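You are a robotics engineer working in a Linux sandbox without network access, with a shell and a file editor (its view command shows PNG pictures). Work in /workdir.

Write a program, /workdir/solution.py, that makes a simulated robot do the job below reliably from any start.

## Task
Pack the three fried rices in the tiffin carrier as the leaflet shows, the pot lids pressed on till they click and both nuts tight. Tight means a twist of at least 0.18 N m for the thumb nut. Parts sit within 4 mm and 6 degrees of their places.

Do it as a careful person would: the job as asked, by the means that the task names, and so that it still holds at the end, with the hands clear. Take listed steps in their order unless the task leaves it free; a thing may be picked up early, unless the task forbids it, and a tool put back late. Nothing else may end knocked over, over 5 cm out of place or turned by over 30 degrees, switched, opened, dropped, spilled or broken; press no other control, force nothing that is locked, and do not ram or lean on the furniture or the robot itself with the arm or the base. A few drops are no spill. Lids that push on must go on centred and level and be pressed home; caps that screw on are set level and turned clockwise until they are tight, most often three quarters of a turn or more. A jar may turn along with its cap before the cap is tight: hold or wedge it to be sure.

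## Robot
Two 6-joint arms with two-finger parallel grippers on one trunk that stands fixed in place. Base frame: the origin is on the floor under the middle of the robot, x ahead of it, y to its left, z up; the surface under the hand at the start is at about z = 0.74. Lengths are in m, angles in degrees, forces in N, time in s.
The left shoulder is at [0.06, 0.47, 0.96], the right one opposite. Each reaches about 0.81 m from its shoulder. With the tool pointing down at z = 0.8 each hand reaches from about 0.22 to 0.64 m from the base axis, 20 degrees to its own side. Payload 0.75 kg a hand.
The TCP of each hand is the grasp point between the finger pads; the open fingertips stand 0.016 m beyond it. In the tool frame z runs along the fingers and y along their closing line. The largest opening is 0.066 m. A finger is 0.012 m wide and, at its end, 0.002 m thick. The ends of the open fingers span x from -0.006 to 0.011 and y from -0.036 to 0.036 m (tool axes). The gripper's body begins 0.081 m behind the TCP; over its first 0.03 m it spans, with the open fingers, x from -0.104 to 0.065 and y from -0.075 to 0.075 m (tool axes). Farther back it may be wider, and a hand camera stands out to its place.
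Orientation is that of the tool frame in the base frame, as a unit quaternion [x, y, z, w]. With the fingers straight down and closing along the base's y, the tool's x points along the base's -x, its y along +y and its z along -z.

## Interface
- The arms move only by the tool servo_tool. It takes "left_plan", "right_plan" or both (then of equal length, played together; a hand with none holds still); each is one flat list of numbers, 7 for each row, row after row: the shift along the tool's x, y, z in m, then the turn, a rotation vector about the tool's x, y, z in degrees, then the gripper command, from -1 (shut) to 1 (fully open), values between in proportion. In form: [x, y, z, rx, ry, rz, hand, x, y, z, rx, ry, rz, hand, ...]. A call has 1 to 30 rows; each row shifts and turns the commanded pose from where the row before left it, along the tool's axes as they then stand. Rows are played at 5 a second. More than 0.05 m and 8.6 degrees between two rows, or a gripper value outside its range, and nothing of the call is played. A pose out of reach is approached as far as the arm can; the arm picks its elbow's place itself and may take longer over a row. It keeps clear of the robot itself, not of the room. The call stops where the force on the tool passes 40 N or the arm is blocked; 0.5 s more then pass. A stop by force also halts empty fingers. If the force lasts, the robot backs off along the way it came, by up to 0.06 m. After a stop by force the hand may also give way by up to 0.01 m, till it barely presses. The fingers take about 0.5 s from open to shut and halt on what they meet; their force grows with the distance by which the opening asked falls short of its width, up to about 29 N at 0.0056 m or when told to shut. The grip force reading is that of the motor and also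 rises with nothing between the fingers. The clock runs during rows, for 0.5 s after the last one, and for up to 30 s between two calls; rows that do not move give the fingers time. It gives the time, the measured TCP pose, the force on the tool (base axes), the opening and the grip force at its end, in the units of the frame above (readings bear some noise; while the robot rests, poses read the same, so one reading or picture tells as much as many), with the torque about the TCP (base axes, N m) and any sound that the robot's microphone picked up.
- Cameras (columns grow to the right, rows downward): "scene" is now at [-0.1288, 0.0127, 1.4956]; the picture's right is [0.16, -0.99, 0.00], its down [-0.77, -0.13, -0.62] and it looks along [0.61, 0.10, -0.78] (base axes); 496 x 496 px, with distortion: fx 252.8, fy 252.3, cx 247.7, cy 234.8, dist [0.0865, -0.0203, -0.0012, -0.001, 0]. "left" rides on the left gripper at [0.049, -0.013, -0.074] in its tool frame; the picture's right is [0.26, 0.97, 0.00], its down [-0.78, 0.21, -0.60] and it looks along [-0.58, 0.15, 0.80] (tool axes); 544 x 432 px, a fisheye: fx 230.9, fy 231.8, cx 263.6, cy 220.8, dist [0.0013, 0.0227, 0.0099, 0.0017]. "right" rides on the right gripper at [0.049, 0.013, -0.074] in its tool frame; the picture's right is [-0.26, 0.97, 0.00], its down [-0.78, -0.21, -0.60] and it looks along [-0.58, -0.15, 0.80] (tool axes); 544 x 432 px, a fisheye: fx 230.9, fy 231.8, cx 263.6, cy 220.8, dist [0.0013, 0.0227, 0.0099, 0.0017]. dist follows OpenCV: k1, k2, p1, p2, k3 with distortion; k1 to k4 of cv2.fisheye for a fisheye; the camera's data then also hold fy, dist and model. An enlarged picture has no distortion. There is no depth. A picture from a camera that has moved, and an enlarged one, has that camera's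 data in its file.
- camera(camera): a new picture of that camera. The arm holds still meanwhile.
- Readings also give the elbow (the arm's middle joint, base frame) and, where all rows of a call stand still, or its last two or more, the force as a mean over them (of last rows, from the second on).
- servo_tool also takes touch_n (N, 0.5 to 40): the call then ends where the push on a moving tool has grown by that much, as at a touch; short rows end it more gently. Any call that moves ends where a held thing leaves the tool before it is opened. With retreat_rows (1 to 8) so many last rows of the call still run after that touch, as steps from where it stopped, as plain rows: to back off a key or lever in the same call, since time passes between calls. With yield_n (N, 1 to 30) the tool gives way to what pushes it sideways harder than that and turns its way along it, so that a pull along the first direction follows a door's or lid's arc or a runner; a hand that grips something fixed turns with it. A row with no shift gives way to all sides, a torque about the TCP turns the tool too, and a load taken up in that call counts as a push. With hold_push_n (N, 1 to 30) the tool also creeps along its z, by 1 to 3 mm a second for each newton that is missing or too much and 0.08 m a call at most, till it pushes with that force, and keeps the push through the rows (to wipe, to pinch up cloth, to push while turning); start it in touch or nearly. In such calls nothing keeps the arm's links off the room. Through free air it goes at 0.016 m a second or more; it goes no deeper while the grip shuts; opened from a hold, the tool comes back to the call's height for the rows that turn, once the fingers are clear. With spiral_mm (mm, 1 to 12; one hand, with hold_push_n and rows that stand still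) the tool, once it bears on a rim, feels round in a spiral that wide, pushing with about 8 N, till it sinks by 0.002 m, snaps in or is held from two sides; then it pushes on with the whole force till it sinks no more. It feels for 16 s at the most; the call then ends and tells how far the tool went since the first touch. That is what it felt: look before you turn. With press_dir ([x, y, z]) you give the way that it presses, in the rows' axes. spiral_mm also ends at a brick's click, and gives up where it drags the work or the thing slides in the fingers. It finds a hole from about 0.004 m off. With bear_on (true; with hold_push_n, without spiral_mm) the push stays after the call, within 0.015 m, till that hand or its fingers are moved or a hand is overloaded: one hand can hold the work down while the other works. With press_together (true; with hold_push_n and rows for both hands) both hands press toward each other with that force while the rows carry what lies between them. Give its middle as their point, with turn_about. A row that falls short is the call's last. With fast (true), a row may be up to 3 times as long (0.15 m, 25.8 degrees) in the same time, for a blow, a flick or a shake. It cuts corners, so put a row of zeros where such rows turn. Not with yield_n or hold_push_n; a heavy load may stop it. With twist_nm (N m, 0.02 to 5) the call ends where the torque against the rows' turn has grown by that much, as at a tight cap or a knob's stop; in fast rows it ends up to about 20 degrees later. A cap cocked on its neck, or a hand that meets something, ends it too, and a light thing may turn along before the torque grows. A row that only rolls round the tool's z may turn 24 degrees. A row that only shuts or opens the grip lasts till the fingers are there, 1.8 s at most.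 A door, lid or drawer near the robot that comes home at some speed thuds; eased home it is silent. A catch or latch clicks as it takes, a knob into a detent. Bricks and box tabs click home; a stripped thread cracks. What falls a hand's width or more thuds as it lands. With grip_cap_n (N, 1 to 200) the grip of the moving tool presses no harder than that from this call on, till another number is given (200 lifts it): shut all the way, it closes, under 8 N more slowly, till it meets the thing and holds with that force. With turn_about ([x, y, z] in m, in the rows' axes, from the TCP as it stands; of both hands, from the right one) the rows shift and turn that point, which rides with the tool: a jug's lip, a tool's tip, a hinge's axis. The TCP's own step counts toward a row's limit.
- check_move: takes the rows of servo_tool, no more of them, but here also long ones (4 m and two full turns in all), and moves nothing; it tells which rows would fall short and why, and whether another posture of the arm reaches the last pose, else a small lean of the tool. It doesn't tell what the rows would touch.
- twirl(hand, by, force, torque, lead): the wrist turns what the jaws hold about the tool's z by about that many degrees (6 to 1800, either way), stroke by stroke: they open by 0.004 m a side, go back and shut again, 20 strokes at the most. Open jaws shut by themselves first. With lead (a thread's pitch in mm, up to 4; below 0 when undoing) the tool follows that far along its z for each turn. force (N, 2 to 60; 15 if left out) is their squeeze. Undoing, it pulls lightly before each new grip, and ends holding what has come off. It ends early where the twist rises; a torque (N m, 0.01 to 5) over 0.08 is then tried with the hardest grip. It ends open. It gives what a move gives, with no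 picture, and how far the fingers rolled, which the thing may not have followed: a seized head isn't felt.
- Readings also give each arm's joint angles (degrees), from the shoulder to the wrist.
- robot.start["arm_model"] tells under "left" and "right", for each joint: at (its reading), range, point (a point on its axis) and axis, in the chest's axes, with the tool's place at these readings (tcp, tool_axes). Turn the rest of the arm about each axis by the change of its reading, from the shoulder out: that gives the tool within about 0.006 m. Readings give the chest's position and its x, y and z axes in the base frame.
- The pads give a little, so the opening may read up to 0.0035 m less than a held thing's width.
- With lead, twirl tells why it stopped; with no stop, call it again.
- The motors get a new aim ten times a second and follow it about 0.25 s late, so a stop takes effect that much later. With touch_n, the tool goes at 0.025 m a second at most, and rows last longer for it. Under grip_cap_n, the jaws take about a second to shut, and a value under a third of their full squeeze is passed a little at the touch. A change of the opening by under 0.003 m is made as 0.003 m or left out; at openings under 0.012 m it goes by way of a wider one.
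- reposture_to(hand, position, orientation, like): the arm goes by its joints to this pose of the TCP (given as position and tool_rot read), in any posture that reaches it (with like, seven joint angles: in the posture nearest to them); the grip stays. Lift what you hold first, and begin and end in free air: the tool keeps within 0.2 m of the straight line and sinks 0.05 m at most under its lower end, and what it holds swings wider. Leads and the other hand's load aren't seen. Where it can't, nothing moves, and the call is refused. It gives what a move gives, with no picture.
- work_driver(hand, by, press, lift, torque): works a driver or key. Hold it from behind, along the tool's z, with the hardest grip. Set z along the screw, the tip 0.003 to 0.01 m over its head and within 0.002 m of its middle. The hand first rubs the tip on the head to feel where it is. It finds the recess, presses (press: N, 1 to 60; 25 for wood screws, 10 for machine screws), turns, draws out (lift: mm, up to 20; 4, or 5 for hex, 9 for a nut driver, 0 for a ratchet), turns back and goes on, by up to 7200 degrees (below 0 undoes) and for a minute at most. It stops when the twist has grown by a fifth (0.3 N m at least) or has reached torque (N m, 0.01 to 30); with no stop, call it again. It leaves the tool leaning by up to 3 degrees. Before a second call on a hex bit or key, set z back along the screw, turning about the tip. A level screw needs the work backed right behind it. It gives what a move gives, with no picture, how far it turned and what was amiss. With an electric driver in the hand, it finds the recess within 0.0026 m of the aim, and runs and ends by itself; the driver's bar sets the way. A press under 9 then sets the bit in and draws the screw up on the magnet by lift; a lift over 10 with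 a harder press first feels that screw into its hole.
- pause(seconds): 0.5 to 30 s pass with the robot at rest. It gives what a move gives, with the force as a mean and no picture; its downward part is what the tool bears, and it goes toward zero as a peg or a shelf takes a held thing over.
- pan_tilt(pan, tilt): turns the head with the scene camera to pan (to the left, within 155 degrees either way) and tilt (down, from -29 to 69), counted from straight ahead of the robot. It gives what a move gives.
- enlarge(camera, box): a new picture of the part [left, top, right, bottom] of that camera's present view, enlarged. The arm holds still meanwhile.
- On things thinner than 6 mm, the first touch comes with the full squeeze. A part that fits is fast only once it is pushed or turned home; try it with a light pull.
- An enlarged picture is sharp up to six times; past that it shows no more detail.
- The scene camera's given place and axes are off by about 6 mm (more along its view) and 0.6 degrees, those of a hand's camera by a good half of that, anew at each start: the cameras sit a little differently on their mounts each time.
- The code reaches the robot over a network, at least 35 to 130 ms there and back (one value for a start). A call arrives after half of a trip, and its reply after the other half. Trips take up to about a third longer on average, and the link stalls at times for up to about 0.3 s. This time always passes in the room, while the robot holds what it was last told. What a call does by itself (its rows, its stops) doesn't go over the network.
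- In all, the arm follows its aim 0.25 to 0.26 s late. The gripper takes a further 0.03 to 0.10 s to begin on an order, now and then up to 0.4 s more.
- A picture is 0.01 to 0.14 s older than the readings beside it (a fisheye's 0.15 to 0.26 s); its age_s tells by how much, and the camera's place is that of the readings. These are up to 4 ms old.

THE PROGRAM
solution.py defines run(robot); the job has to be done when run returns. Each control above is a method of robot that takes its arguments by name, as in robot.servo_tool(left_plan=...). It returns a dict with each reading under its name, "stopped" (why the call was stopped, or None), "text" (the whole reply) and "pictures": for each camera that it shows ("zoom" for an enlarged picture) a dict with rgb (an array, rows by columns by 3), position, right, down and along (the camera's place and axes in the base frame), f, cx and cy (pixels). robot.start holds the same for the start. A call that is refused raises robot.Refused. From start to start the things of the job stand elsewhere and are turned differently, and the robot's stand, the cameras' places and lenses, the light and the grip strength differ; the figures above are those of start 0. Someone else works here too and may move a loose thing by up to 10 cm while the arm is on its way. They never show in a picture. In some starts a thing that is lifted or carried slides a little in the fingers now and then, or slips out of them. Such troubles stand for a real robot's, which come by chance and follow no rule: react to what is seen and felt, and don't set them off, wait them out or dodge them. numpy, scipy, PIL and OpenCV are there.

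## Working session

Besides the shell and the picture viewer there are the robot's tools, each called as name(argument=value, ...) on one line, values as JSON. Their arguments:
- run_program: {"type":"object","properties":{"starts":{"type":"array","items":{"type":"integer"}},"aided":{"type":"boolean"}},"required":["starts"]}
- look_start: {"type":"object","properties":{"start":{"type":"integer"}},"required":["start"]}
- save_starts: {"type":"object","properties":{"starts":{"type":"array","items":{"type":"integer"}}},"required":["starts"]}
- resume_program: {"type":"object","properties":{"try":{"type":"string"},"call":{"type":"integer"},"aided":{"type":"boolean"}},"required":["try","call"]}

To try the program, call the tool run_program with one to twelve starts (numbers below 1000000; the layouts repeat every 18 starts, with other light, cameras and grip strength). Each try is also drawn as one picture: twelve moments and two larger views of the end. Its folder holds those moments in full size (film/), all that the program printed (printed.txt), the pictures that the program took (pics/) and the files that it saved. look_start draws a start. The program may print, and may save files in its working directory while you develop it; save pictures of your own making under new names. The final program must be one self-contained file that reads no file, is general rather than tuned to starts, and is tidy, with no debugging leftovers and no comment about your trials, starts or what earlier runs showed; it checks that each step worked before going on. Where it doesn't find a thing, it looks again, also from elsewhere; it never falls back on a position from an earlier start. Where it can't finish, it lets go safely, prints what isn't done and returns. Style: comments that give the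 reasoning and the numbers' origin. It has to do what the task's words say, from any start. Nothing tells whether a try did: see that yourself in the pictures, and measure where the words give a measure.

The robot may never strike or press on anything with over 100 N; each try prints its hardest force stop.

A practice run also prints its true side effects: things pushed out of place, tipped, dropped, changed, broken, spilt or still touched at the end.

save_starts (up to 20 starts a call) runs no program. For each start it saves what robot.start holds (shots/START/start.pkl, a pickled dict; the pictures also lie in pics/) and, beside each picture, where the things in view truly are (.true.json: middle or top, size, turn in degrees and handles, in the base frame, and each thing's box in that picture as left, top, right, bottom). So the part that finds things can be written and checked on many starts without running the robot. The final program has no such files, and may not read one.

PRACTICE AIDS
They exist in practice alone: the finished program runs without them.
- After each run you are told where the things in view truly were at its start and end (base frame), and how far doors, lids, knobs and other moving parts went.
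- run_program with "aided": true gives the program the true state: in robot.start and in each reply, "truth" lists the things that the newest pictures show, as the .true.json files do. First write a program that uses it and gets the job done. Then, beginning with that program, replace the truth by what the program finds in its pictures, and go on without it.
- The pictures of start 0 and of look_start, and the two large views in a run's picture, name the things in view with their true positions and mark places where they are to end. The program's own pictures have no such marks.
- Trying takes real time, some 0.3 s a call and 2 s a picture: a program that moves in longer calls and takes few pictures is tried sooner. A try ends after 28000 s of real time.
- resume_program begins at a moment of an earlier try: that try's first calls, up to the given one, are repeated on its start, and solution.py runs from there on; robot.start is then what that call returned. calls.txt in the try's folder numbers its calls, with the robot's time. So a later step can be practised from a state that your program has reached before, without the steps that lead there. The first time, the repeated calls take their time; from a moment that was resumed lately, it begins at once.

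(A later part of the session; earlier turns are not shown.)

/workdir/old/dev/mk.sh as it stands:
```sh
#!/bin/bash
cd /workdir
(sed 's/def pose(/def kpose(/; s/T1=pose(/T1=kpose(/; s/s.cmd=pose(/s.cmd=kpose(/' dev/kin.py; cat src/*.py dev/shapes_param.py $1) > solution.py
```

```bash
cd /workdir; cat src/50_arm.py src/60_cell.py
```

```text
# ---------------------------------------------------------------- the arms
# Lengths and ranges follow robot.start["arm_model"]. The ranges are cut back so that
# neither the elbow nor the wrist comes near its straight position.
UPPER_ARM, FOREARM, HAND = np.array([0.06, 0, 0.3]), 0.3, 0.1997
RANGE = rad([[-170, -95, 33, -160, 18, -165], [170, 62, 168, 160, 118, 165]])
FRICTION = rad([0.13, 1.05, 0.35, 0.07, 0.18, 0.07])    # how far a moving joint trails its aim
STIFFNESS = np.array([43, 265, 227, 78, 37, 10.0])      # N m per rad, as on arms of this type
# How far the true hand may lie from its readings (standard deviations):
PASSING = spread(1.5, 0.35)     # the part that is new once the arm has moved
ERRORS = np.r_[rad([1.5, 1.5, 2, 3, 2, 2.5]),           # joint offsets
               rad([0.2, 0.3, 0.5, 1.0, 1.0, 0.1]),     # sag per N m of gravity
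               rad(np.full(12, 0.3)),                   # once a turn, as from an eccentric gear
               spread(6, 0.3), spread(1.5, 0.3),        # seats of shoulder and hand
               PASSING]


class Trouble(Exception):
    """A step went otherwise than planned. The caller looks at the scene anew."""


class Arm:
    """One arm. q holds its joint readings, T the best estimate of the true tool pose.

    A Kalman filter learns the difference from the hand camera's pictures.
    """

    def __init__(self, robot, name):
        self.robot, self.name = robot, name
        self.shoulder = np.array([0.06, 0.47 if name == "left" else -0.47, 0.96])
        self.errors, self.cov = np.zeros(len(ERRORS)), np.diag(ERRORS ** 2)
        self.friction = FRICTION.copy()
        self.opening = 66.0                 # as asked, in mm
        self.held = None                    # the thing in the hand
        self.grip = self.anchor = None      # its pose in the tool frame: as last seen, and as taken
        self.snaps = 0                      # how many snaps were heard during this arm's moves
        self.read(robot.start)
        self.aim, self.q_seen = self.fk(self.q), self.q

    def links(self, q):
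        """The tool's pose, and a point on each joint's axis with that axis."""
        upper = rot_z(q[0]) @ rot_y(q[1])
        fore = upper @ rot_y(q[2])
        rolled = fore @ rot_z(q[3])
        R = rolled @ rot_y(q[4]) @ rot_z(q[5])
        elbow = self.shoulder + upper @ UPPER_ARM
        wrist = elbow + fore[:, 2] * FOREARM
        return (pose(wrist + R[:, 2] * HAND, R), np.array([self.shoulder, self.shoulder, elbow, wrist, wrist, wrist]),
                np.array([UP, upper[:, 1], upper[:, 1], fore[:, 2], rolled[:, 1], R[:, 2]]))

    def fk(self, q):
        return self.links(q)[0]

    def jacobian(self, q):
        T, points, axes = self.links(q)
        return np.vstack([cross(axes, T[:3, 3] - points).T, axes.T])

    def ik(self, T):
        """Joint angles with the elbow up. Out of reach, the elbow comes out straight."""
        w = T[:3, 3] - T[:3, 2] * HAND - self.shoulder
        upper, d = norm(UPPER_ARM), norm(w)
        azimuth, drop = np.arctan2(w[1], w[0]), np.arctan2(np.hypot(w[0], w[1]), w[2])
        a, b = (np.arccos(min(1, (u * u + d * d - v * v) / (2 * u * d))) for u, v in ((upper, FOREARM), (FOREARM, upper)))
        shoulder = drop - a - np.arctan2(UPPER_ARM[0], UPPER_ARM[2])
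        M = (rot_z(azimuth) @ rot_y(drop + b)).T @ T[:3, :3]
        return np.array([azimuth, shoulder, drop + b - shoulder, np.arctan2(M[1, 2], M[0, 2]),
                         np.arctan2(np.hypot(M[0, 2], M[1, 2]), M[2, 2]), np.arctan2(M[2, 1], -M[2, 0])])

    def strain(self, T):
        """How awkward a pose is for the arm: 0 is easy, inf is out of range."""
        q = self.ik(T)
        room = np.minimum(q - RANGE[0], RANGE[1] - q)
        return np.inf if room.min() < 0 else (np.maximum(1 - room / rad(25), 0) ** 2).sum() + 0.1 * q[5] ** 2

    # ---- from readings to true poses
    def effects(self, q):
        """How the errors act: on the joints, and as a further twist of the tool."""
        T, points, axes = self.links(q)
        p, R = T[:3, 3], T[:3, :3]
        # Guessed masses (kg) of upper arm, forearm, hand and load; the filter scales them.
        masses = [(0.8, 1, 0.4 * points[1] + 0.6 * points[2]), (0.75, 2, 0.55 * points[2] + 0.45 * points[3]),
                  (0.9, 5, 0.6 * points[3] + 0.4 * p), (0.25 * (self.held is not None and self.held.kind == "tier"), 5, p)]
        gravity = sum(9.8 * m * (np.arange(6) <= last) * cross(at - points, axes)[:, 2] for m, last, at in masses)
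        on_joints = np.hstack([np.diag(v) for v in (np.ones(6), gravity, np.sin(q), np.cos(q))])
        at_shoulder = np.eye(6)
        at_shoulder[:3, 3:] = cross(np.eye(3), p - self.shoulder).T
        return on_joints, np.hstack([at_shoulder, np.kron(np.eye(2), R), np.eye(6)])

    def true_pose(self, q):
        on_joints, on_tool = self.effects(q)
        return twisted(self.fk(q + on_joints @ self.errors[:24]), on_tool @ self.errors[24:])

    def reading_for(self, T):
        q = self.ik(T @ inv(self.T) @ self.fk(self.q))
        for _ in range(3):
            q = self.ik(self.fk(q) @ inv(self.true_pose(q)) @ T)
        return q

    def doubt(self):
        """Covariance of the tool's pose now. Call it once before each learn()."""
        keep = np.ones(len(ERRORS))
        keep[-6:] = 0.95 * np.exp(-norm(self.q - self.q_seen) / rad(60))
        self.errors = self.errors * keep
        self.cov = self.cov * np.outer(keep, keep) + np.diag((1 - keep ** 2) * ERRORS ** 2)
        self.q_seen = self.q
        self.place(self.q)
        on_joints, on_tool = self.effects(self.q)
        self.H = np.hstack([self.jacobian(self.q + on_joints @ self.errors[:24]) @ on_joints, on_tool])
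        return self.H @ self.cov @ self.H.T

    def learn(self, T, cov):
        """Take in a fit that began from doubt() and ended at pose T with covariance cov."""
        before = self.H @ self.cov @ self.H.T
        gain = self.cov @ self.H.T @ np.linalg.inv(before)
        for _ in range(2):
            self.errors = self.errors + gain @ twist_to(self.true_pose(self.q), T)
        self.cov = self.cov - gain @ (before - cov) @ gain.T
        self.place(self.q)

    def place(self, q):
        self.q, self.T = q, self.true_pose(q)
        if self.held:
            self.held.T = self.T @ self.grip

    def read(self, reply):
        self.reply, self.width = reply, reply[self.name + "_width"] / MM
        self.snaps += any(sound in str(reply.get("heard")) for sound in ("snap", "click"))
        self.place(self.ik(pose(reply[self.name + "_position"], Rotation.from_quat(reply[self.name + "_tool_rot"]).as_matrix())))

    # ---- moving
    def send(self, aims, **options):
        """Play a list of joint aims. Returns why the robot stopped early, or None."""
        rows, ends = [], []
        for q in aims:
            for T in blend(ends[-1] if ends else self.aim, self.fk(q), 0.049, rad(8.4)):
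                step = inv(ends[-1] if ends else self.aim) @ T
                rows.append([*step[:3, 3], *deg(rotvec(step[:3, :3])), self.opening / 33 - 1])
                ends.append(T)
        for k in range(0, len(rows), 30):
            self.read(self.robot.servo_tool(**{self.name + "_plan": np.ravel(rows[k:k + 30]).tolist()}, **options))
            self.aim = ends[k:k + 30][-1]
            if self.reply["stopped"] or "out of reach" in self.reply["text"]:
                self.aim = self.fk(self.q)
                return self.reply["stopped"] or "out of reach"
        return None

    def follow(self, path, free=True, force=(0, 0, 0), **options):
        """Take the true tool along a list of poses, pushing with force (N) on the way.

        Each joint's aim runs ahead by what its friction eats, and returns to the
        middle at the end. After a move through free air the remaining miss corrects
        both that lead and the remembered aim.
        """
        qs = np.array([self.q] + [self.reading_for(T) for T in path])
        way, aims = np.zeros(6), []
        for before, q in zip(qs, qs[1:]):
            way = np.where(np.abs(q - before) > rad(0.02), np.sign(q - before), way)
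            lead = way * self.friction + self.jacobian(q)[:3].T @ force / STIFFNESS
            aims += [q + lead] if aims else [before + lead, q + lead]
        stopped = self.send(aims + aims[-1:] + [qs[-1]], **options)
        if stopped and free:
            raise Trouble(f"the {self.name} arm: {stopped}")
        if free:
            miss = self.q - qs[-1]
            chance = np.clip(miss, -rad(0.35), rad(0.35))       # so much may be mere stick and slip
            self.aim = self.fk(self.q - 0.65 * chance)
            self.friction = np.clip(self.friction - 0.4 * way * chance * FRICTION / FRICTION.max(), 0.6 * FRICTION, 1.4 * FRICTION)
        return stopped

    def line(self, T, step=0.012, **options):
        return self.follow(blend(self.T, T, step), **options)

    def miss(self, T, points=(TIPS,)):
        """The largest miss of some points (tool frame); that in height counts less."""
        return norm((apply(self.T, points) - apply(T, points)) * [1, 1, 0.3], axis=1).max()

    def settle(self, T, tolerance=0.9 * MM, points=(TIPS,), step=0.012):
        """Go straight to T and correct by the readings till it is met."""
        for _ in range(4):
            if self.miss(T, points) < tolerance:
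                break
            self.line(T, step)
            tolerance *= 1.15

    def roll(self, angle, opening, step=22.5, **options):
        """Set the fingers, then turn the last joint alone, so that the hand stays where it is.
        A positive angle (degrees) is clockwise from above. Returns why it stopped early, or None."""
        n, hand, self.opening = int(np.ceil(abs(angle) / step)), [opening / 33 - 1], opening
        rows = ([0] * 6 + hand) * 2 + ([0] * 5 + [angle / n] + hand) * n
        self.read(self.robot.servo_tool(**{self.name + "_plan": rows}, **options))
        self.aim = self.fk(self.q) if self.reply["stopped"] else self.aim @ pose(R=rot_z(rad(angle)))
        return self.reply["stopped"]

    @property
    def twist(self):
        """The torque (N m) with which the work resists a clockwise turn."""
        return self.reply[self.name + "_wrist_torque"][2]

    def set_fingers(self, opening, **options):
        """Open or shut where the hand is. The arm is left without strain first."""
        self.opening = opening
        self.send([self.ik(self.aim)] * 2, **options)
# ---------------------------------------------------------------- seeing and finding the way
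BOARD_TOP = 0.749       # the task's 0.74 and the board's 9 mm. The cameras are fitted to this level.
CLEAR = 0.02            # the room that the hand keeps on its way


def tool_at(point, azimuth, lean=0.0, bank=0.0):
    """The tool pose with the fingertips at point. They lean forward, toward azimuth, about
    their closing line, and are banked about the forward line."""
    R = rot_z(azimuth) @ rot_x(bank) @ rot_y(np.pi - lean)
    return pose(point - R @ TIPS, R)


class Room:
    """Tells how far a hand, or a thing, would be from a set of things."""

    def __init__(self, things):
        self.things = [(t.shape, inv(t.T)) for t in things]
        clouds = [t.cloud for t in things]
        self.cloud = np.vstack(clouds)
        self.low, self.high = (np.array([f(c, 0) for c in clouds]) for f in (np.min, np.max))

    def points_gap(self, points, far):
        gap = far
        for k in np.flatnonzero(((self.low < points.max(0) + far) & (self.high > points.min(0) - far)).all(1)):
            near = points[((points > self.low[k] - gap) & (points < self.high[k] + gap)).all(1)]
            if len(near):
                gap = min(gap, self.things[k][0].distance(apply(self.things[k][1], near)).min())
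        return gap

    def gap(self, shape, T, far=CLEAR):
        points = apply(T, shape.cloud)
        gap = self.points_gap(points, far)
        near = self.cloud[((self.cloud > points.min(0) - gap) & (self.cloud < points.max(0) + gap)).all(1)]
        return min(gap, shape.distance(apply(inv(T), near)).min()) if len(near) else gap

    def arm_gap(self, arm, T):
        """For all but the fingers. Less 4 mm, as it is less well known where these parts are."""
        elbow, wrist = arm.links(arm.ik(T))[1][2:4]
        forearm = self.points_gap(np.linspace(wrist, elbow, 8), CLEAR + 0.04) - 0.04
        return min(forearm, self.gap(BODY, T, CLEAR + 4 * MM) - 4 * MM)


class Cell:
    """The robot and what it knows of the table."""

    def __init__(self, robot):
        self.robot = robot
        self.arms = [Arm(robot, "left"), Arm(robot, "right")]
        self.things = []        # all that has been found, the board too
        self.carrier = []       # the frame, then the parts that are packed in it
        self.walls = []         # kept clear of, but not looked for
        for arm in self.arms:
            self.find_mount(arm, View(robot.start["pictures"][arm.name]))

    @staticmethod
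    def find_mount(arm, view):
        """Where the hand camera truly sits in the tool frame, from the fingers in its picture."""
        given = inv(arm.fk(arm.q)) @ view.T
        hand, found = Thing("hand", pose(), fingers(round(arm.width))), []
        for start in [np.zeros(3), *(np.eye(3) * 5 * MM), *(np.eye(3) * -5 * MM)]:
            view.T = given
            freedom = Freedom([view], view.T[:3, 3], spread(5, 0.35))
            fit = Fit([view], [hand], [freedom])
            fit.move_to(np.linalg.solve(freedom.root, np.r_[start, 0, 0, 0]))
            fit.search(800).refine()
            found.append((fit.score - 0.003 * fit.x @ fit.x, view.T))
        arm.mount = max(found, key=lambda f: f[0])[1]

    def set_walls(self, board):
        """The table, the leaflet that stands behind the board, and the robot's own trunk."""
        self.board = board
        around, trunk = Shape(), Shape()
        around.box((-400, 600), (-700, 900), (-100, -9))
        around.box((190, 300), (-270, 270), (-9, 350))
        trunk.box((-200, 155), (-300, 300), (500, 840))
        self.walls = [Thing("wall", board.T, around), Thing("wall", pose(), trunk)]

    def standing(self):
        return [t for t in self.things if all(t is not arm.held for arm in self.arms)]

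    def room(self, *without, beside=None):
        """All that stands, but for some things, and the hand of the arm beside with its load."""
        things = [t for t in self.standing() + self.walls if t not in without]
        if beside:
            things += [Thing("hand", beside.T, shape) for shape in (BODY, fingers(round(beside.width)))]
            things += [beside.held] if beside.held else []
        return Room(things)

    def close_up(self, camera, view, centre, radius):
        """An enlarged picture of a ball in the view, or None where it lies too far out."""
        uv = view.project(np.array([centre]))[0]
        half = max(view.f[0] * radius / norm(centre - view.T[:3, 3]), 32)
        if not view.shows(uv[None], 10)[0] or (view.model == "fisheye" and norm(uv - view.centre) + 1.4 * half > 240):
            return None
        box = np.clip(np.r_[uv - half, uv + half], 0, [view.width, view.height] * 2).round().astype(int)
        return View(self.robot.enlarge(camera=camera, box=box.tolist())["pictures"]["zoom"], view.T)

    def panorama(self, middle):
        """The head camera's view of the board round middle, joined from three enlarged pictures."""
        wide = View(self.robot.camera(camera="scene")["pictures"]["scene"])
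        tiles = [self.close_up("scene", wide, middle + [0, y, 0.02], 0.22) for y in (0.34, -0.34, 0)]
        tiles = [t for t in tiles if t]
        f = 1100.0      # about the tiles' own focal length: a pixel is 0.9 mm on the board
        low = np.min([-t.centre / t.f for t in tiles], 0) * f
        high = np.max([([t.width, t.height] - t.centre) / t.f for t in tiles], 0) * f
        size, rgb = tuple((high - low).astype(int)), None
        for t in tiles:
            M = np.c_[np.diag(f / t.f), -low - t.centre * f / t.f]
            part = cv2.warpAffine(t.rgb, M, size, flags=cv2.INTER_CUBIC, borderMode=cv2.BORDER_REPLICATE)
            inside = cv2.warpAffine(np.ones(t.rgb.shape[:2], np.uint8), M, size, flags=cv2.INTER_NEAREST)
            rgb = part if rgb is None else np.where(inside[..., None], part, rgb)
        cx, cy = PIXEL_ORIGIN - low
        return View(dict(rgb=rgb, f=f, cx=cx, cy=cy, **dict(zip(("right", "down", "along", "position"), wide.T[:3].T))))

    def look(self, arm, *targets, close=(), loose=(3, 2), helper=None):
        """Take a picture with the hand camera, and fit to it what the hand holds, the
        hand itself and the targets, which may have moved by loose (mm, degrees).
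        close lists balls (centre, radius) to enlarge. With a helper, that arm's camera
        looks too, and takes the enlarged pictures. Returns the fit."""
        arms, held = [arm, helper] if helper else [arm], [arm.held] if arm.held else []
        hands, wide, views, moving = [], [], [], []
        for a in arms:
            doubt = a.doubt()
            own = [View(self.robot.camera(camera=a.name)["pictures"][a.name], a.T @ a.mount)]
            own += [v for v in (self.close_up(a.name, own[0], *ball) for ball in close if a is arms[-1]) if v]
            hands.append(Thing("hand", a.T, fingers(max(0, round(a.width)))))
            moving.append(Freedom(hands[-1:] + own + held * (a is arm), a.T[:3, 3], doubt))
            wide, views = wide + own[:1], views + own
        everything = self.standing() + held + hands
        groups = [[t] for t in self.standing() if t not in self.carrier and t.kind != "board"] + [self.carrier]
        sought = [g for g in groups if set(g) & set(targets)]

        def in_hand(scale):
            """The pads keep a thing centred and square to them, but it can swing about the closing line."""
            axes, swing = np.kron(np.eye(2), hands[0].T[:3, :3]), 1.5 if arm.held.kind in ("pot", "cap", "nut") else 3
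            sizes = scale * spread((1.5, 0.5, 1.5), (1.5, swing, 2))
            return Freedom(held, apply(hands[0].T, TIPS), axes @ np.diag(sizes ** 2) @ axes.T)

        def on_board(group, shift, turn):
            rise, tilt = (0.5, 0.1) if group[0].level else (shift, 1.5 * turn)
            if group[0].kind in CUTLERY:    # it stands in a hole, with little play
                shift, rise, tilt = 1, 0.5, 1
            return Freedom(group, group[0].p, spread((shift, shift, rise), (tilt, tilt, turn)))

        def fit_held(grip, scale):
            arm.held.T = hands[0].T @ grip
            fit = Fit(views, held, [in_hand(scale)], everything).search(1000).refine()
            return fit, inv(hands[0].T) @ arm.held.T

        stages = [Fit([v], self.standing(), [m], everything).search().refine((3.0, 1.5)) for v, m in zip(wide, moving)]
        if held:
            # Starting from the pose in which it was taken keeps small errors from adding up.
            # Only where another pose fits clearly better has the thing slid in the fingers.
            usual, slid = fit_held(arm.anchor, 1), fit_held(arm.grip, 3)
            if slid[0].score > usual[0].score + 0.07:
                arm.anchor = slid[1]
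                usual = fit_held(arm.anchor, 1)
            arm.held.T = hands[0].T @ usual[1]
            stages.append(usual[0])
        for group in sought:
            Fit(views, group, [on_board(group, *loose)], everything).search(1000).refine((3.0, 1.5))
        # At last all of it together, so that the errors of the map do not bend the hand's pose.
        x, mapped = np.concatenate([s.x for s in stages]), {t: t.T for g in groups if g not in sought for t in g}
        for stage in stages[:len(arms)]:
            stage.move_to(0 * stage.x)
        if held:
            arm.held.T = hands[0].T @ arm.anchor
            stages[-1].freedoms[0].centre = apply(hands[0].T, TIPS)
        fit = Fit(views, self.standing() + held, [s.freedoms[0] for s in stages]
                  + [on_board(g, *(loose if g in sought else (0.8, 0.5))) for g in groups], hands)
        fit.move_to(np.r_[x, np.zeros(len(fit.x) - len(x))])
        fit.refine((1.5, 1.0, 0.7))
        for thing, T in mapped.items():
            thing.T = T
        if held:
            arm.grip = inv(hands[0].T) @ arm.held.T
        for a, hand, freedom in zip(arms, hands, moving):
            a.learn(hand.T, freedom.cov)
        return fit

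    @staticmethod
    def arch(arm, goal, level, radius):
        """A way to goal: up to level, round the shoulder within radius, and down."""
        def drawn_in(T, radius):
            wrist = T[:3, 3] - T[:3, 2] * HAND - arm.shoulder
            out = norm(wrist[:2]) - min(radius, np.sqrt(max(0.597 ** 2 - wrist[2] ** 2, 0)))
            return shifted(T, -max(out, 0) * unit(wrist * [1, 1, 0]))

        ups = [[drawn_in(P, 1) for P in [T] + blend(T, raised(T, level - T[2, 3]), 0.03)] for T in (arm.T, goal)]
        A, B = (drawn_in(up[-1], radius) for up in ups)
        a, b = (T[:3, 3] - arm.shoulder for T in (A, B))
        a, b = (np.array([np.arctan2(v[1], v[0]), norm(v[:2])]) for v in (a, b))
        # Turning about the vertical keeps a load level. The joints tell which way round it goes.
        change, turn = arm.ik(B) - arm.ik(A), B[:3, :3] @ A[:3, :3].T
        spin = change[0] - change[5] + wrap(yaw_of(turn) - change[0] + change[5])
        rest = rotvec(rot_z(-spin) @ turn)
        n = int(max(norm((b - a) * [0.55, 1]) / 0.035, (abs(spin) + norm(rest)) / rad(7.5))) + 1
        across = []
        for s in np.arange(1, n + 1) / n:
            azimuth, out = a + s * (b - a)
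            p = np.r_[(arm.shoulder + out * heading(azimuth))[:2], level]
            across.append(drawn_in(pose(p, rot_z(s * spin) @ rot(s * rest) @ A[:3, :3]), 1))
        path = [arm.T]
        for T in ups[0][1:] + [A] + across + ups[1][:0:-1] + [goal]:
            if np.abs(T - path[-1]).max() > 1e-5:
                path += blend(path[-1], T, 0.04, rad(8))
        return path[1:] or [goal]

    def other(self, arm):
        return self.arms[arm is self.arms[0]]

    def gaps(self, arm, opening):
        """A function that tells the room round this arm and its load at a tool pose."""
        room = self.room(beside=self.other(arm))
        shape = fingers(round(arm.width if arm.held else max(arm.width, opening)))

        def gap(T):
            load = room.gap(arm.held.shape, T @ arm.grip) if arm.held else CLEAR
            return min(load, room.gap(shape, T), room.arm_gap(arm, T))
        return gap

    def back_off(self, arm):
        """A short step to where there is more room."""
        gap = self.gaps(arm, 0)

        def worth(step):
            poses = [shifted(arm.T, share * step) for share in (0.25, 0.5, 0.75, 1)]
            return sum(gap(T) + gap(raised(T, 0.04)) / 2 for T in poses) - MM * arm.strain(poses[-1])

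        steps = [0.04 * unit(out * heading(a) + UP) for a in rad(np.arange(0, 360, 30)) for out in (0, 1, 4)]
        arm.line(shifted(arm.T, max(steps, key=worth)))

    def route(self, arm, goal, opening):
        """The lowest arch to goal that keeps clear of everything, or None."""
        gap = self.gaps(arm, opening)
        ends = [(T, gap(T)) for T in (arm.T, goal)]

        def clear(T):   # near its ends, the way need only be as clear as they are
            return gap(T) >= min(CLEAR, *(g + 0.15 * norm(T[:2, 3] - E[:2, 3]) for E, g in ends)) - 3 * MM

        rises = np.arange(-int(abs(arm.T[2, 3] - goal[2, 3]) / 0.03), 10) * 0.03
        for rise, radius in sorted(product(rises, (0.6, 0.5, 0.4, 0.3)), key=lambda c: abs(c[0]) + (c[0] < 0) - 0.5 * c[1]):
            path = self.arch(arm, goal, max(arm.T[2, 3], goal[2, 3]) + rise, radius)
            qs = np.array([arm.ik(T) for T in [arm.T] + path])
            within = (qs[1:] > RANGE[0] - rad(6)).all() and (qs[1:] < RANGE[1] + rad(6)).all()
            if within and np.abs(np.diff(qs, axis=0)).max() < rad(35) and all(clear(T) for T in path[1::2] + path[::2]):
                return path
        return None

    def travel(self, arm, goal, opening=None):
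        """Go to goal. The other arm makes way first, unless it is at work."""
        if not self.other(arm).held and norm(goal[:2, 3] - arm.shoulder[:2]) > 0.25:
            self.park(self.other(arm))
        opening = arm.opening if opening is None else opening
        path = self.route(arm, goal, opening)
        if not path:
            self.back_off(arm)
            path = self.route(arm, goal, opening)
        if not path:
            raise Trouble(f"no clear way for the {arm.name} arm")
        arm.opening = opening
        arm.follow(path)

    def park(self, arm):
        """Beside the robot, where the hand is out of the other's way and of the head's view."""
        place = tool_at(np.array([0.25, 1.17 * arm.shoulder[1], 1.04]), 0.0)
        if norm(arm.T[:3, 3] - place[:3, 3]) > 0.04:
            self.travel(arm, place)
```

```bash
cd /workdir; cat src/70_handling.py; cat dev/h.py dev/x3.py dev/mk.sh dev/lg.sh
```

```text
# ---------------------------------------------------------------- taking and putting
# For each kind, in mm: its width between the fingers, how far they open to take it and the
# heights of the fingertips on it. Then how many turned poses of it are alike.
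Hold = namedtuple("Hold", "width opening heights alike")
ROUND = 24
HOLDS = {"tier": Hold(3, 22, [31], 2), "pot": Hold(36, 52, [24], ROUND), "cap": Hold(41, 56, [2], ROUND),
         "lid": Hold(20.6, 40, [16], ROUND), "handle": Hold(16.5, 36, [29], 2), "nut": Hold(26, 42, [6], ROUND),
         "stick": Hold(6.5, 24, [115, 140, 162], ROUND), "paddle": Hold(4, 24, [95, 122], 2),
         "frame": Hold(4, 16, [4.5], 1)}
LEANS = (0, 10, -10, 20, -20, 28, -28, 35, -35, 45, -45, 55, -55)     # leaning, a hand reaches farther
Plan = namedtuple("Plan", "cost arm grasp turn")


def grasps(kind, leans=LEANS):
    """Tool poses in a thing's own frame, each with a cost."""
    hold = HOLDS[kind]
    for lean, height in product(rad(leans), hold.heights):
        z = UP * (height + 4.5 * abs(np.sin(lean))) * MM      # a leaning fingertip's corner hangs lower
        cost = 2 * lean ** 2 + (lean < 0) * 0.2
        if kind in ("tier", "frame"):
            # A tier by its wall, about midway between the lugs; the frame by the front of its ring.
            sides, widest = ((0, np.pi), 30) if kind == "tier" else ((np.pi,), 60)
            for side, off, way in product(sides, rad(np.arange(-widest, widest + 1, 15)), BOTH):
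                tool = tool_at(z + heading(side + off) * 58.5 * MM, side + off + way * np.pi / 2, lean)
                yield cost + 2 * off ** 2 * (kind == "tier"), tool
        else:
            for azimuth in np.arange(hold.alike) * 2 * np.pi / hold.alike + np.pi / 2:
                for along in (0, -18, 18, -33, 33) if kind == "handle" else (0,):
                    yield cost + (along / 28) ** 2, tool_at(z + [0, along * MM, 0], azimuth, lean)


def hover(thing, start, grasp):
    """How far over a grasp the fingertips are well clear of the thing."""
    if thing.kind in CUTLERY:
        return 0.055            # enough to lift it out of the 45 mm high rack
    top = apply(start, thing.shape.cloud)[:, 2].max() if thing.kind != "frame" else start[2, 3] + 15 * MM
    return top + 16 * MM - apply(start @ grasp, TIPS)[2]


class Handling(Cell):
    @staticmethod
    def awkward(arm, T, rise, opening=0, room=None):
        """The cost of working at tool pose T and up to rise over it."""
        poses = [raised(T, h) for h in np.linspace(0, rise, 2 + int(rise / 0.05))]
        cost = max(arm.strain(P) for P in poses)
        if room and cost < np.inf:
            tips = min(room.gap(fingers(opening), P) for P in poses)
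            rest = min(room.arm_gap(arm, P) for P in poses)
            cost += np.inf if min(tips, rest) < 2 * MM else 2 * (1 - min(2 * tips, rest) / CLEAR) ** 2
        return cost

    def plan(self, thing, start, goal, approach, choices=None, arms=None):
        """The best Plan to bring a thing from start to goal, coming down by approach, or None.
        Its turn is that of the thing about its own axis at the goal."""
        hold = HOLDS[thing.kind]
        floor = [t for t in self.things if t.kind == "board"] + self.walls[:1]
        near, low, known = self.room(thing, *floor), Room(floor), {}

        def cost_at(arm, T, rise, opening, careful=False):
            key = (arm.name, round(rise, 4), opening, careful, (T.round(5) + 0.0).tobytes())
            if key not in known:
                known[key] = self.awkward(arm, T, rise, opening, careful and near)
                if careful and (low.gap(fingers(opening), T) < -MM or low.arm_gap(arm, T) < 4 * MM):
                    known[key] = np.inf
            return known[key]

        options, turns = [], [pose(R=rot_z(a)) for a in np.arange(hold.alike) * 2 * np.pi / hold.alike]
        for (cost, grasp), arm in product(choices or grasps(thing.kind), arms or self.arms):
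            pick = (arm, start @ grasp, hover(thing, start, grasp), hold.opening)
            cost += 12 * pick[1][2, 1] ** 2     # fingers that close aslant would shove the thing
            first = cost + cost_at(*pick) if cost < 5 else np.inf
            for turn in turns if first < np.inf else ():
                put = (arm, goal @ turn @ grasp, approach, round(hold.width) + 9)
                options.append((first + cost_at(*put), cost, pick, put, grasp, turn))
        best = Plan(np.inf, None, None, None)
        for least, cost, pick, put, grasp, turn in sorted(options, key=lambda o: o[0]):
            if least >= best.cost:
                break
            cost += cost_at(*pick, True)
            if cost < best.cost and cost + cost_at(*put, True) < best.cost:
                best = Plan(cost + cost_at(*put, True), pick[0], grasp, turn)
        return best if best.arm else None

    def grab(self, arm, thing, grasp):
        """Shut the fingers on a thing, where it proves to be."""
        hold, over = HOLDS[thing.kind], hover(thing, thing.T, grasp)
        close = [(thing.middle, 0.035)] if thing.kind == "nut" else []
        self.travel(arm, raised(thing.T @ grasp, over), hold.opening)
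        self.confirm(thing, self.look(arm, thing, close=close, loose=(4, 4)))
        arm.settle(raised(thing.T @ grasp, over - 8 * MM), 2 * MM)
        self.confirm(thing, self.look(arm, thing, close=close, loose=(1.5, 2)))
        arm.settle(raised(thing.T @ grasp, over - 8 * MM), 1.5 * MM)
        arm.settle(thing.T @ grasp, 1.2 * MM, step=0.01)
        arm.set_fingers(0)
        if abs(arm.width - hold.width) > min(5, hold.width - 1):
            raise Trouble(f"the {thing} is not between the fingers")

    def confirm(self, thing, fit):
        if fit.support.get(thing, 0) < 0.35:
            raise Trouble(f"the {thing} is not seen where it was")

    def take(self, arm, thing, grasp):
        self.grab(arm, thing, grasp)
        # As the fingers shut, they bring the place they pinch into their middle.
        grip = inv(arm.T) @ thing.T
        arm.held, arm.grip = thing, shifted(grip, [0, -apply(grip @ grasp, TIPS)[1], 0])
        arm.anchor = arm.grip
        arm.line(raised(arm.T, 0.055 if thing.kind in CUTLERY else 0.03), 0.01)
        self.look(arm)

    def let_go(self, arm):
        thing, arm.held = arm.held, None
        arm.aim = arm.fk(arm.q)
        arm.set_fingers(max(HOLDS[thing.kind].width + 9, 15))
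        arm.line(raised(arm.T, hover(thing, thing.T, inv(arm.grip))))

    def put_down(self, arm, goal):
        """Set what the hand holds on the board."""
        thing = arm.held
        self.travel(arm, raised(goal, 0.025) @ inv(arm.grip))
        self.look(arm)
        arm.settle(raised(goal, 0.012) @ inv(arm.grip), 2 * MM)
        arm.line(raised(goal, -0.004) @ inv(arm.grip), 0.005, free=False)
        thing.T, thing.level = goal, True
        self.let_go(arm)
        self.confirm(thing, self.look(arm, thing))

    # ---- room on the board
    def clearance(self, clouds):
        """A function that tells, seen from above, how far points are from the outlines of some clouds of points."""
        cell, back = 2 * MM, inv(self.board.T)

        def cells(points):
            return np.rint((apply(back, points)[..., :2] + 0.5) / cell).astype(np.int32).clip(0, 499)

        free = np.ones((500, 500), np.uint8)
        for cloud in clouds:
            cv2.fillConvexPoly(free, cv2.convexHull(cells(cloud)), 0)
        distance = cv2.distanceTransform(free, cv2.DIST_L2, 5) * cell
        return lambda points: distance[tuple(np.moveaxis(cells(points), -1, 0)[::-1])]

    def spots(self, thing, price, keep_free):
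        """Free places on the board for a thing, the best first, and no two of them alike."""
        rack = self.board.cloud[self.board.shape.cloud[:, 2] > 0]
        clearance = self.clearance([t.cloud for t in self.standing() if t not in (thing, self.board)] + [rack, *keep_free])
        places = np.array([[x, y, 0] for x in range(-150, 151, 10) for y in range(-390, 391, 10)]) * MM
        found = []
        for yaw in [0] if HOLDS[thing.kind].alike == ROUND else rad(np.arange(0, 180, 30)):
            outline = np.vstack([thing.shape.cloud, [0, 0, 0]]) @ rot_z(yaw).T
            # Its inner four fifths must be on the board, with 8 mm to spare.
            on_board = apply(self.board.T, places[(np.abs(places) + 0.8 * outline.max(0) < [0.162, 0.402, 1]).all(1)])
            gaps = clearance(on_board[:, None] + outline).min(1)
            found += [(price(p) + 2 * (1 - min(gap / 0.035, 1)) ** 2, pose(p, rot_z(yaw)))
                      for p, gap in zip(on_board, gaps) if gap > 6 * MM]
        given = []
        for _, T in sorted(found, key=lambda f: f[0]):
            if all(norm(twist_to(T, U) * [1, 1, 1, 0, 0, 0.05]) > 0.025 for U in given):
                given.append(T)
                yield T

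    def stretch(self, *points, arms=None):
        """A quick guess at the cost of working at all these points with one arm."""
        return min(sum(max(norm(p[:2] - arm.shoulder[:2]) / 0.1 - 5.3, 0) ** 2 for p in points) for arm in arms or self.arms)

    def find_spot(self, thing, then, arms=None, keep_free=()):
        """A Plan and a free spot to set a thing down flat, or None. From there one of
        arms is to take it on; then gives the Plan for that."""
        def price(p):
            return self.stretch(thing.p, p) + (4 if arms else 1) * self.stretch(p, arms=arms) + norm(p - thing.p)

        found = []
        if self.plan(thing, thing.T, thing.T, 0):
            for _, spot in zip(range(20), self.spots(thing, price, keep_free)):
                first = self.plan(thing, thing.T, spot, 0.025)
                second = first and then(spot)
                if second:
                    found.append((first.cost + second.cost, first, spot))
                    if min(f[0] for f in found) < 1.5 * len(found):
                        break
        return min(found, key=lambda f: f[0])[1:] if found else None

    def set_aside(self, thing, plan, spot):
        self.take(plan.arm, thing, plan.grasp)
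        self.put_down(plan.arm, spot @ plan.turn)
# ======== dev harness
import pickle,time,traceback,base64,os,sys
from PIL import Image
np.set_printoptions(precision=1,suppress=True,linewidth=170)
KIND={'tier':'tier','pot':'pot','pot lid':'cap','carrier lid':'lid','carrier handle':'handle','thumb nut':'nut','chopstick':'stick','paddle':'paddle'}
def truth_world(c,truth):
    th=[]
    for t in truth:
        k=KIND.get(t['name']) or KIND.get(t['name'].split()[-1])
        if k:
            T=pose([*t['centre'][:2],.749 if t['tilt']<3 else t['foot_top_z'][0]],rot_z(rad(t['yaw']+90) if k in('tier','handle') else 0))
            th.append(Thing(k,T,colour=t['name'].split()[0] if k in('tier','pot') else None));th[-1].tilt=t['tilt'];th[-1].level=t['tilt']<3 and k not in CUTLERY
    lid=[t for t in th if t.kind=='lid'][0].p
    B=np.array([lid[0]+.1,lid[1]+.165,.749])
    for t in th:
        if t.tilt>3 and t.kind not in CUTLERY:
            d=t.p-B;out=unit([np.sign(d[0]),0,0] if abs(d[0])-.17>abs(d[1])-.41 else [0,np.sign(d[1]),0]);z=t.p[2];m=t.middle
            t.T=pose(t.p,rot(cross(UP,out)*rad(t.tilt))@t.T[:3,:3]);t.T[:2,3]+=(m-t.middle)[:2];t.T[2,3]+=z-t.cloud[:,2].min()
    c.things=th+[Thing('board',pose(B)),Thing('frame',pose(B+[.04,0,0]))];c.carrier=[c.things[-1]];c.set_walls(c.things[-2])
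LOG=[];NPIC=[0];T0=time.time();OUT=open('log.txt','w',buffering=1);ROBOT=[None];NOW=[0]
def say(*a): print(f'[{NOW[0]:.0f}]',*a,file=OUT)
def overlay(fit,name):
    ims=[]
    for v,o,uv,n,J in fit.linearise():
        im=cv2.resize((255*(v.rgb/255.)**.75).astype(np.uint8),None,fx=1.3,fy=1.3,interpolation=cv2.INTER_CUBIC)
        for u in ((uv+.5)*1.3).astype(int):
            if 0<=u[1]<im.shape[0] and 0<=u[0]<im.shape[1]: im[u[1],u[0]]=(0,255,255)
        ims.append(im)
    if ims:
        h=max(i.shape[0] for i in ims);Image.fromarray(np.hstack([np.pad(i,((0,h-i.shape[0]),(0,0),(0,0))) for i in ims])).save(name,quality=90)
def rel(A,B):
    D=inv(A)@B;return f"{D[:3,3]*1e3} {deg(rotvec(D[:3,:3]))}"
_look=Cell.look
def look(self,arm,*targets,**k):
    T1=arm.T;g1=arm.anchor;P=[t.T for t in targets];t0=time.process_time();fit=_look(self,arm,*targets,**k);NPIC[0]+=1
    overlay(fit,f'L{NPIC[0]:03d}.jpg');e=twist_to(T1,arm.T)
    s=f"L{NPIC[0]} {arm.name[0]} sc{fit.score:.2f} d{e[:3]*1e3}{deg(e[3:])}"
    for t,p in zip(targets,P): s+=f" | {t} {fit.support.get(t,0):.2f}/{fit.seen.get(t,0)} {(t.p-p[:3,3])*1e3} y{deg(wrap(yaw_of(t.T)-yaw_of(p))):.1f} t{deg(tilt_of(t.T)):.1f}"
    if arm.held: s+=f" | held {fit.support.get(arm.held,0):.2f}/{fit.seen.get(arm.held,0)} {rel(g1,arm.grip)}{'' if g1 is arm.anchor else ' SLID'} @{apply(inv(self.carrier[0].T),arm.held.p)*1e3} t{deg(tilt_of(arm.held.T)):.1f}"
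    say(s)
    LOG.append(('look',arm.name,arm.q,arm.T,arm.held and arm.held.kind,arm.errors,arm.mount,arm.width,[(t.kind,t.colour,t.T,t is arm.held,fit.support.get(t),fit.seen.get(t)) for t in self.things],NPIC[0]))
    return fit
Cell.look=look
_follow=Arm.follow
def follow(self,path,**k):
    r=_follow(self,path,**k);e=twist_to(path[-1],self.T)
    LOG.append(('move',self.name,self.q,e,len(path),k))
    say(f"   m {self.name[0]} n{len(path)} e{e[:3]*1e3}{deg(e[3:])} F{np.array(self.reply[self.name+'_contact_force'])} w{self.width:.1f}",'' if k.get('free',1) else 'touch',r or '')
    return r
Arm.follow=follow
_read=Arm.read
def read(self,reply):
    _read(self,reply);NOW[0]=reply['time']
    if reply.get('heard'): say('   SOUND',reply['heard'])
    if reply.get('stopped'): say('   STOPPED',reply['stopped'])
Arm.read=read
def traced(cls,*names):
    def wrapf(f,n):
        def g(self,*a,**k):
            say(n.upper(),*[x.name if isinstance(x,Arm) else (x[:3,3]*1e3 if isinstance(x,np.ndarray) and x.shape==(4,4) else x) for x in a if not callable(x) and not isinstance(x,list)])
            if n=='grab': say('   q',deg(a[0].ik(a[1].T@a[2])).round(),'lean',deg(tilt_of(-a[2])).round())
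            return f(self,*a,**k)
        return g
    for n in names: setattr(cls,n,wrapf(getattr(cls,n),n))
traced(Job,'grab','set_aside','drag','fetch','insert','lower','let_go','check_seated','put_down','watch','start_nut','screw_down')
def nut_truth(r): return [(x['centre'][2],x['yaw'],x['tilt']) for x in r.get('truth',[]) if 'nut' in x['name'] and x['centre'][2]>.85]
def scene_zoom(c,centre,r,name):
    v=View(c.robot.camera(camera='scene')['pictures']['scene']);z=c.close_up('scene',v,np.array(centre),r)
    if z is not None: Image.fromarray((255*(z.rgb/255.)**.7).astype(np.uint8)).save(name)
def run(robot):
    try: experiment(robot)
    except Exception: say(traceback.format_exc()[-900:]);print(traceback.format_exc()[-120:])
    pickle.dump(LOG,open('log.pkl','wb'));print('real',round(time.time()-T0))
def first_look(c,arm):
    s=np.sign(arm.shoulder[1]);B=c.board.p
    for p,az,ln in(((B[0]-.03,B[1]+s*.3,.98),-s*20,0),((B[0]-.05,s*.15,.97),-s*45,20)):
        c.travel(arm,tool_at(np.array(p),rad(az),rad(ln)));c.look(arm)
def save_pano(c,name):
    v=c.panorama(np.array([.454,.08,.749]));r=c.robot.camera(camera='scene')
    pickle.dump(dict(rgb=v.rgb,f=v.f[0],cx=v.centre[0]+.5,cy=v.centre[1]+.5,**dict(zip(("right","down","along","position"),v.T[:3].T)),truth=r['truth']),open(name+'.pkl','wb'));return r['truth']
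def experiment(robot):
    c=Job(robot);truth_world(c,robot.start['truth']);L,R=c.arms
    for arm in c.arms: c.park(arm)
    c.robot.pan_tilt(pan=7,tilt=50)
    truth_world(c,save_pano(c,'pano0'))
    first_look(c,L);first_look(c,R)
    steps=[(c.bring_frame_near,)]
    for col,z in TIERS.items(): steps+=[(c.pack_tier,col,z),(c.pack_pot,col,z),(c.pack_cap,)]
    steps+=[(c.pack_lid,),(c.pack_handle,),(c.pack_nut,1),(c.pack_nut,-1),(c.stow,'stick',30),(c.stow,'stick',8),(c.stow,'paddle',-26)]
    k=0
    while k<len(steps):
        f,*a=steps[k];say('STEP',k,f.__name__,a)
        try: f(*a);k+=1
        except (Trouble,ValueError,IndexError) as e:
            say('TROUBLE',repr(e),traceback.format_exc().split('\n')[-6:-5]);print(k,e)
            if k==0: break
            k=11 if k<11 else 14 if k==11 else k+1
            for arm in c.arms:
                if arm.held: c.carrier.append(arm.held);arm.held=None
                arm.aim=arm.fk(arm.q);arm.set_fingers(min(66,arm.width+12));arm.line(raised(arm.T,.04),free=False)
    for arm in c.arms: c.park(arm)
    save_pano(c,'pano1')
#!/bin/bash
cd /workdir
cat src/*.py "$@" > solution.py
#!/bin/bash
# lg.sh run_start step [m]
f=/workdir/runs/$(echo $1 | sed 's/_/_start/')/log.txt
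awk -v s="$2" '/STEP /{on=($3==s)} on' $f | { if [ -z "$3" ]; then grep -v '    m [lr] '; else cat; fi; } | sed -e 's/  */ /g' -e 's/\[ /[/g' -e 's/ \]/]/g' | cut -c1-${W:-200}
```

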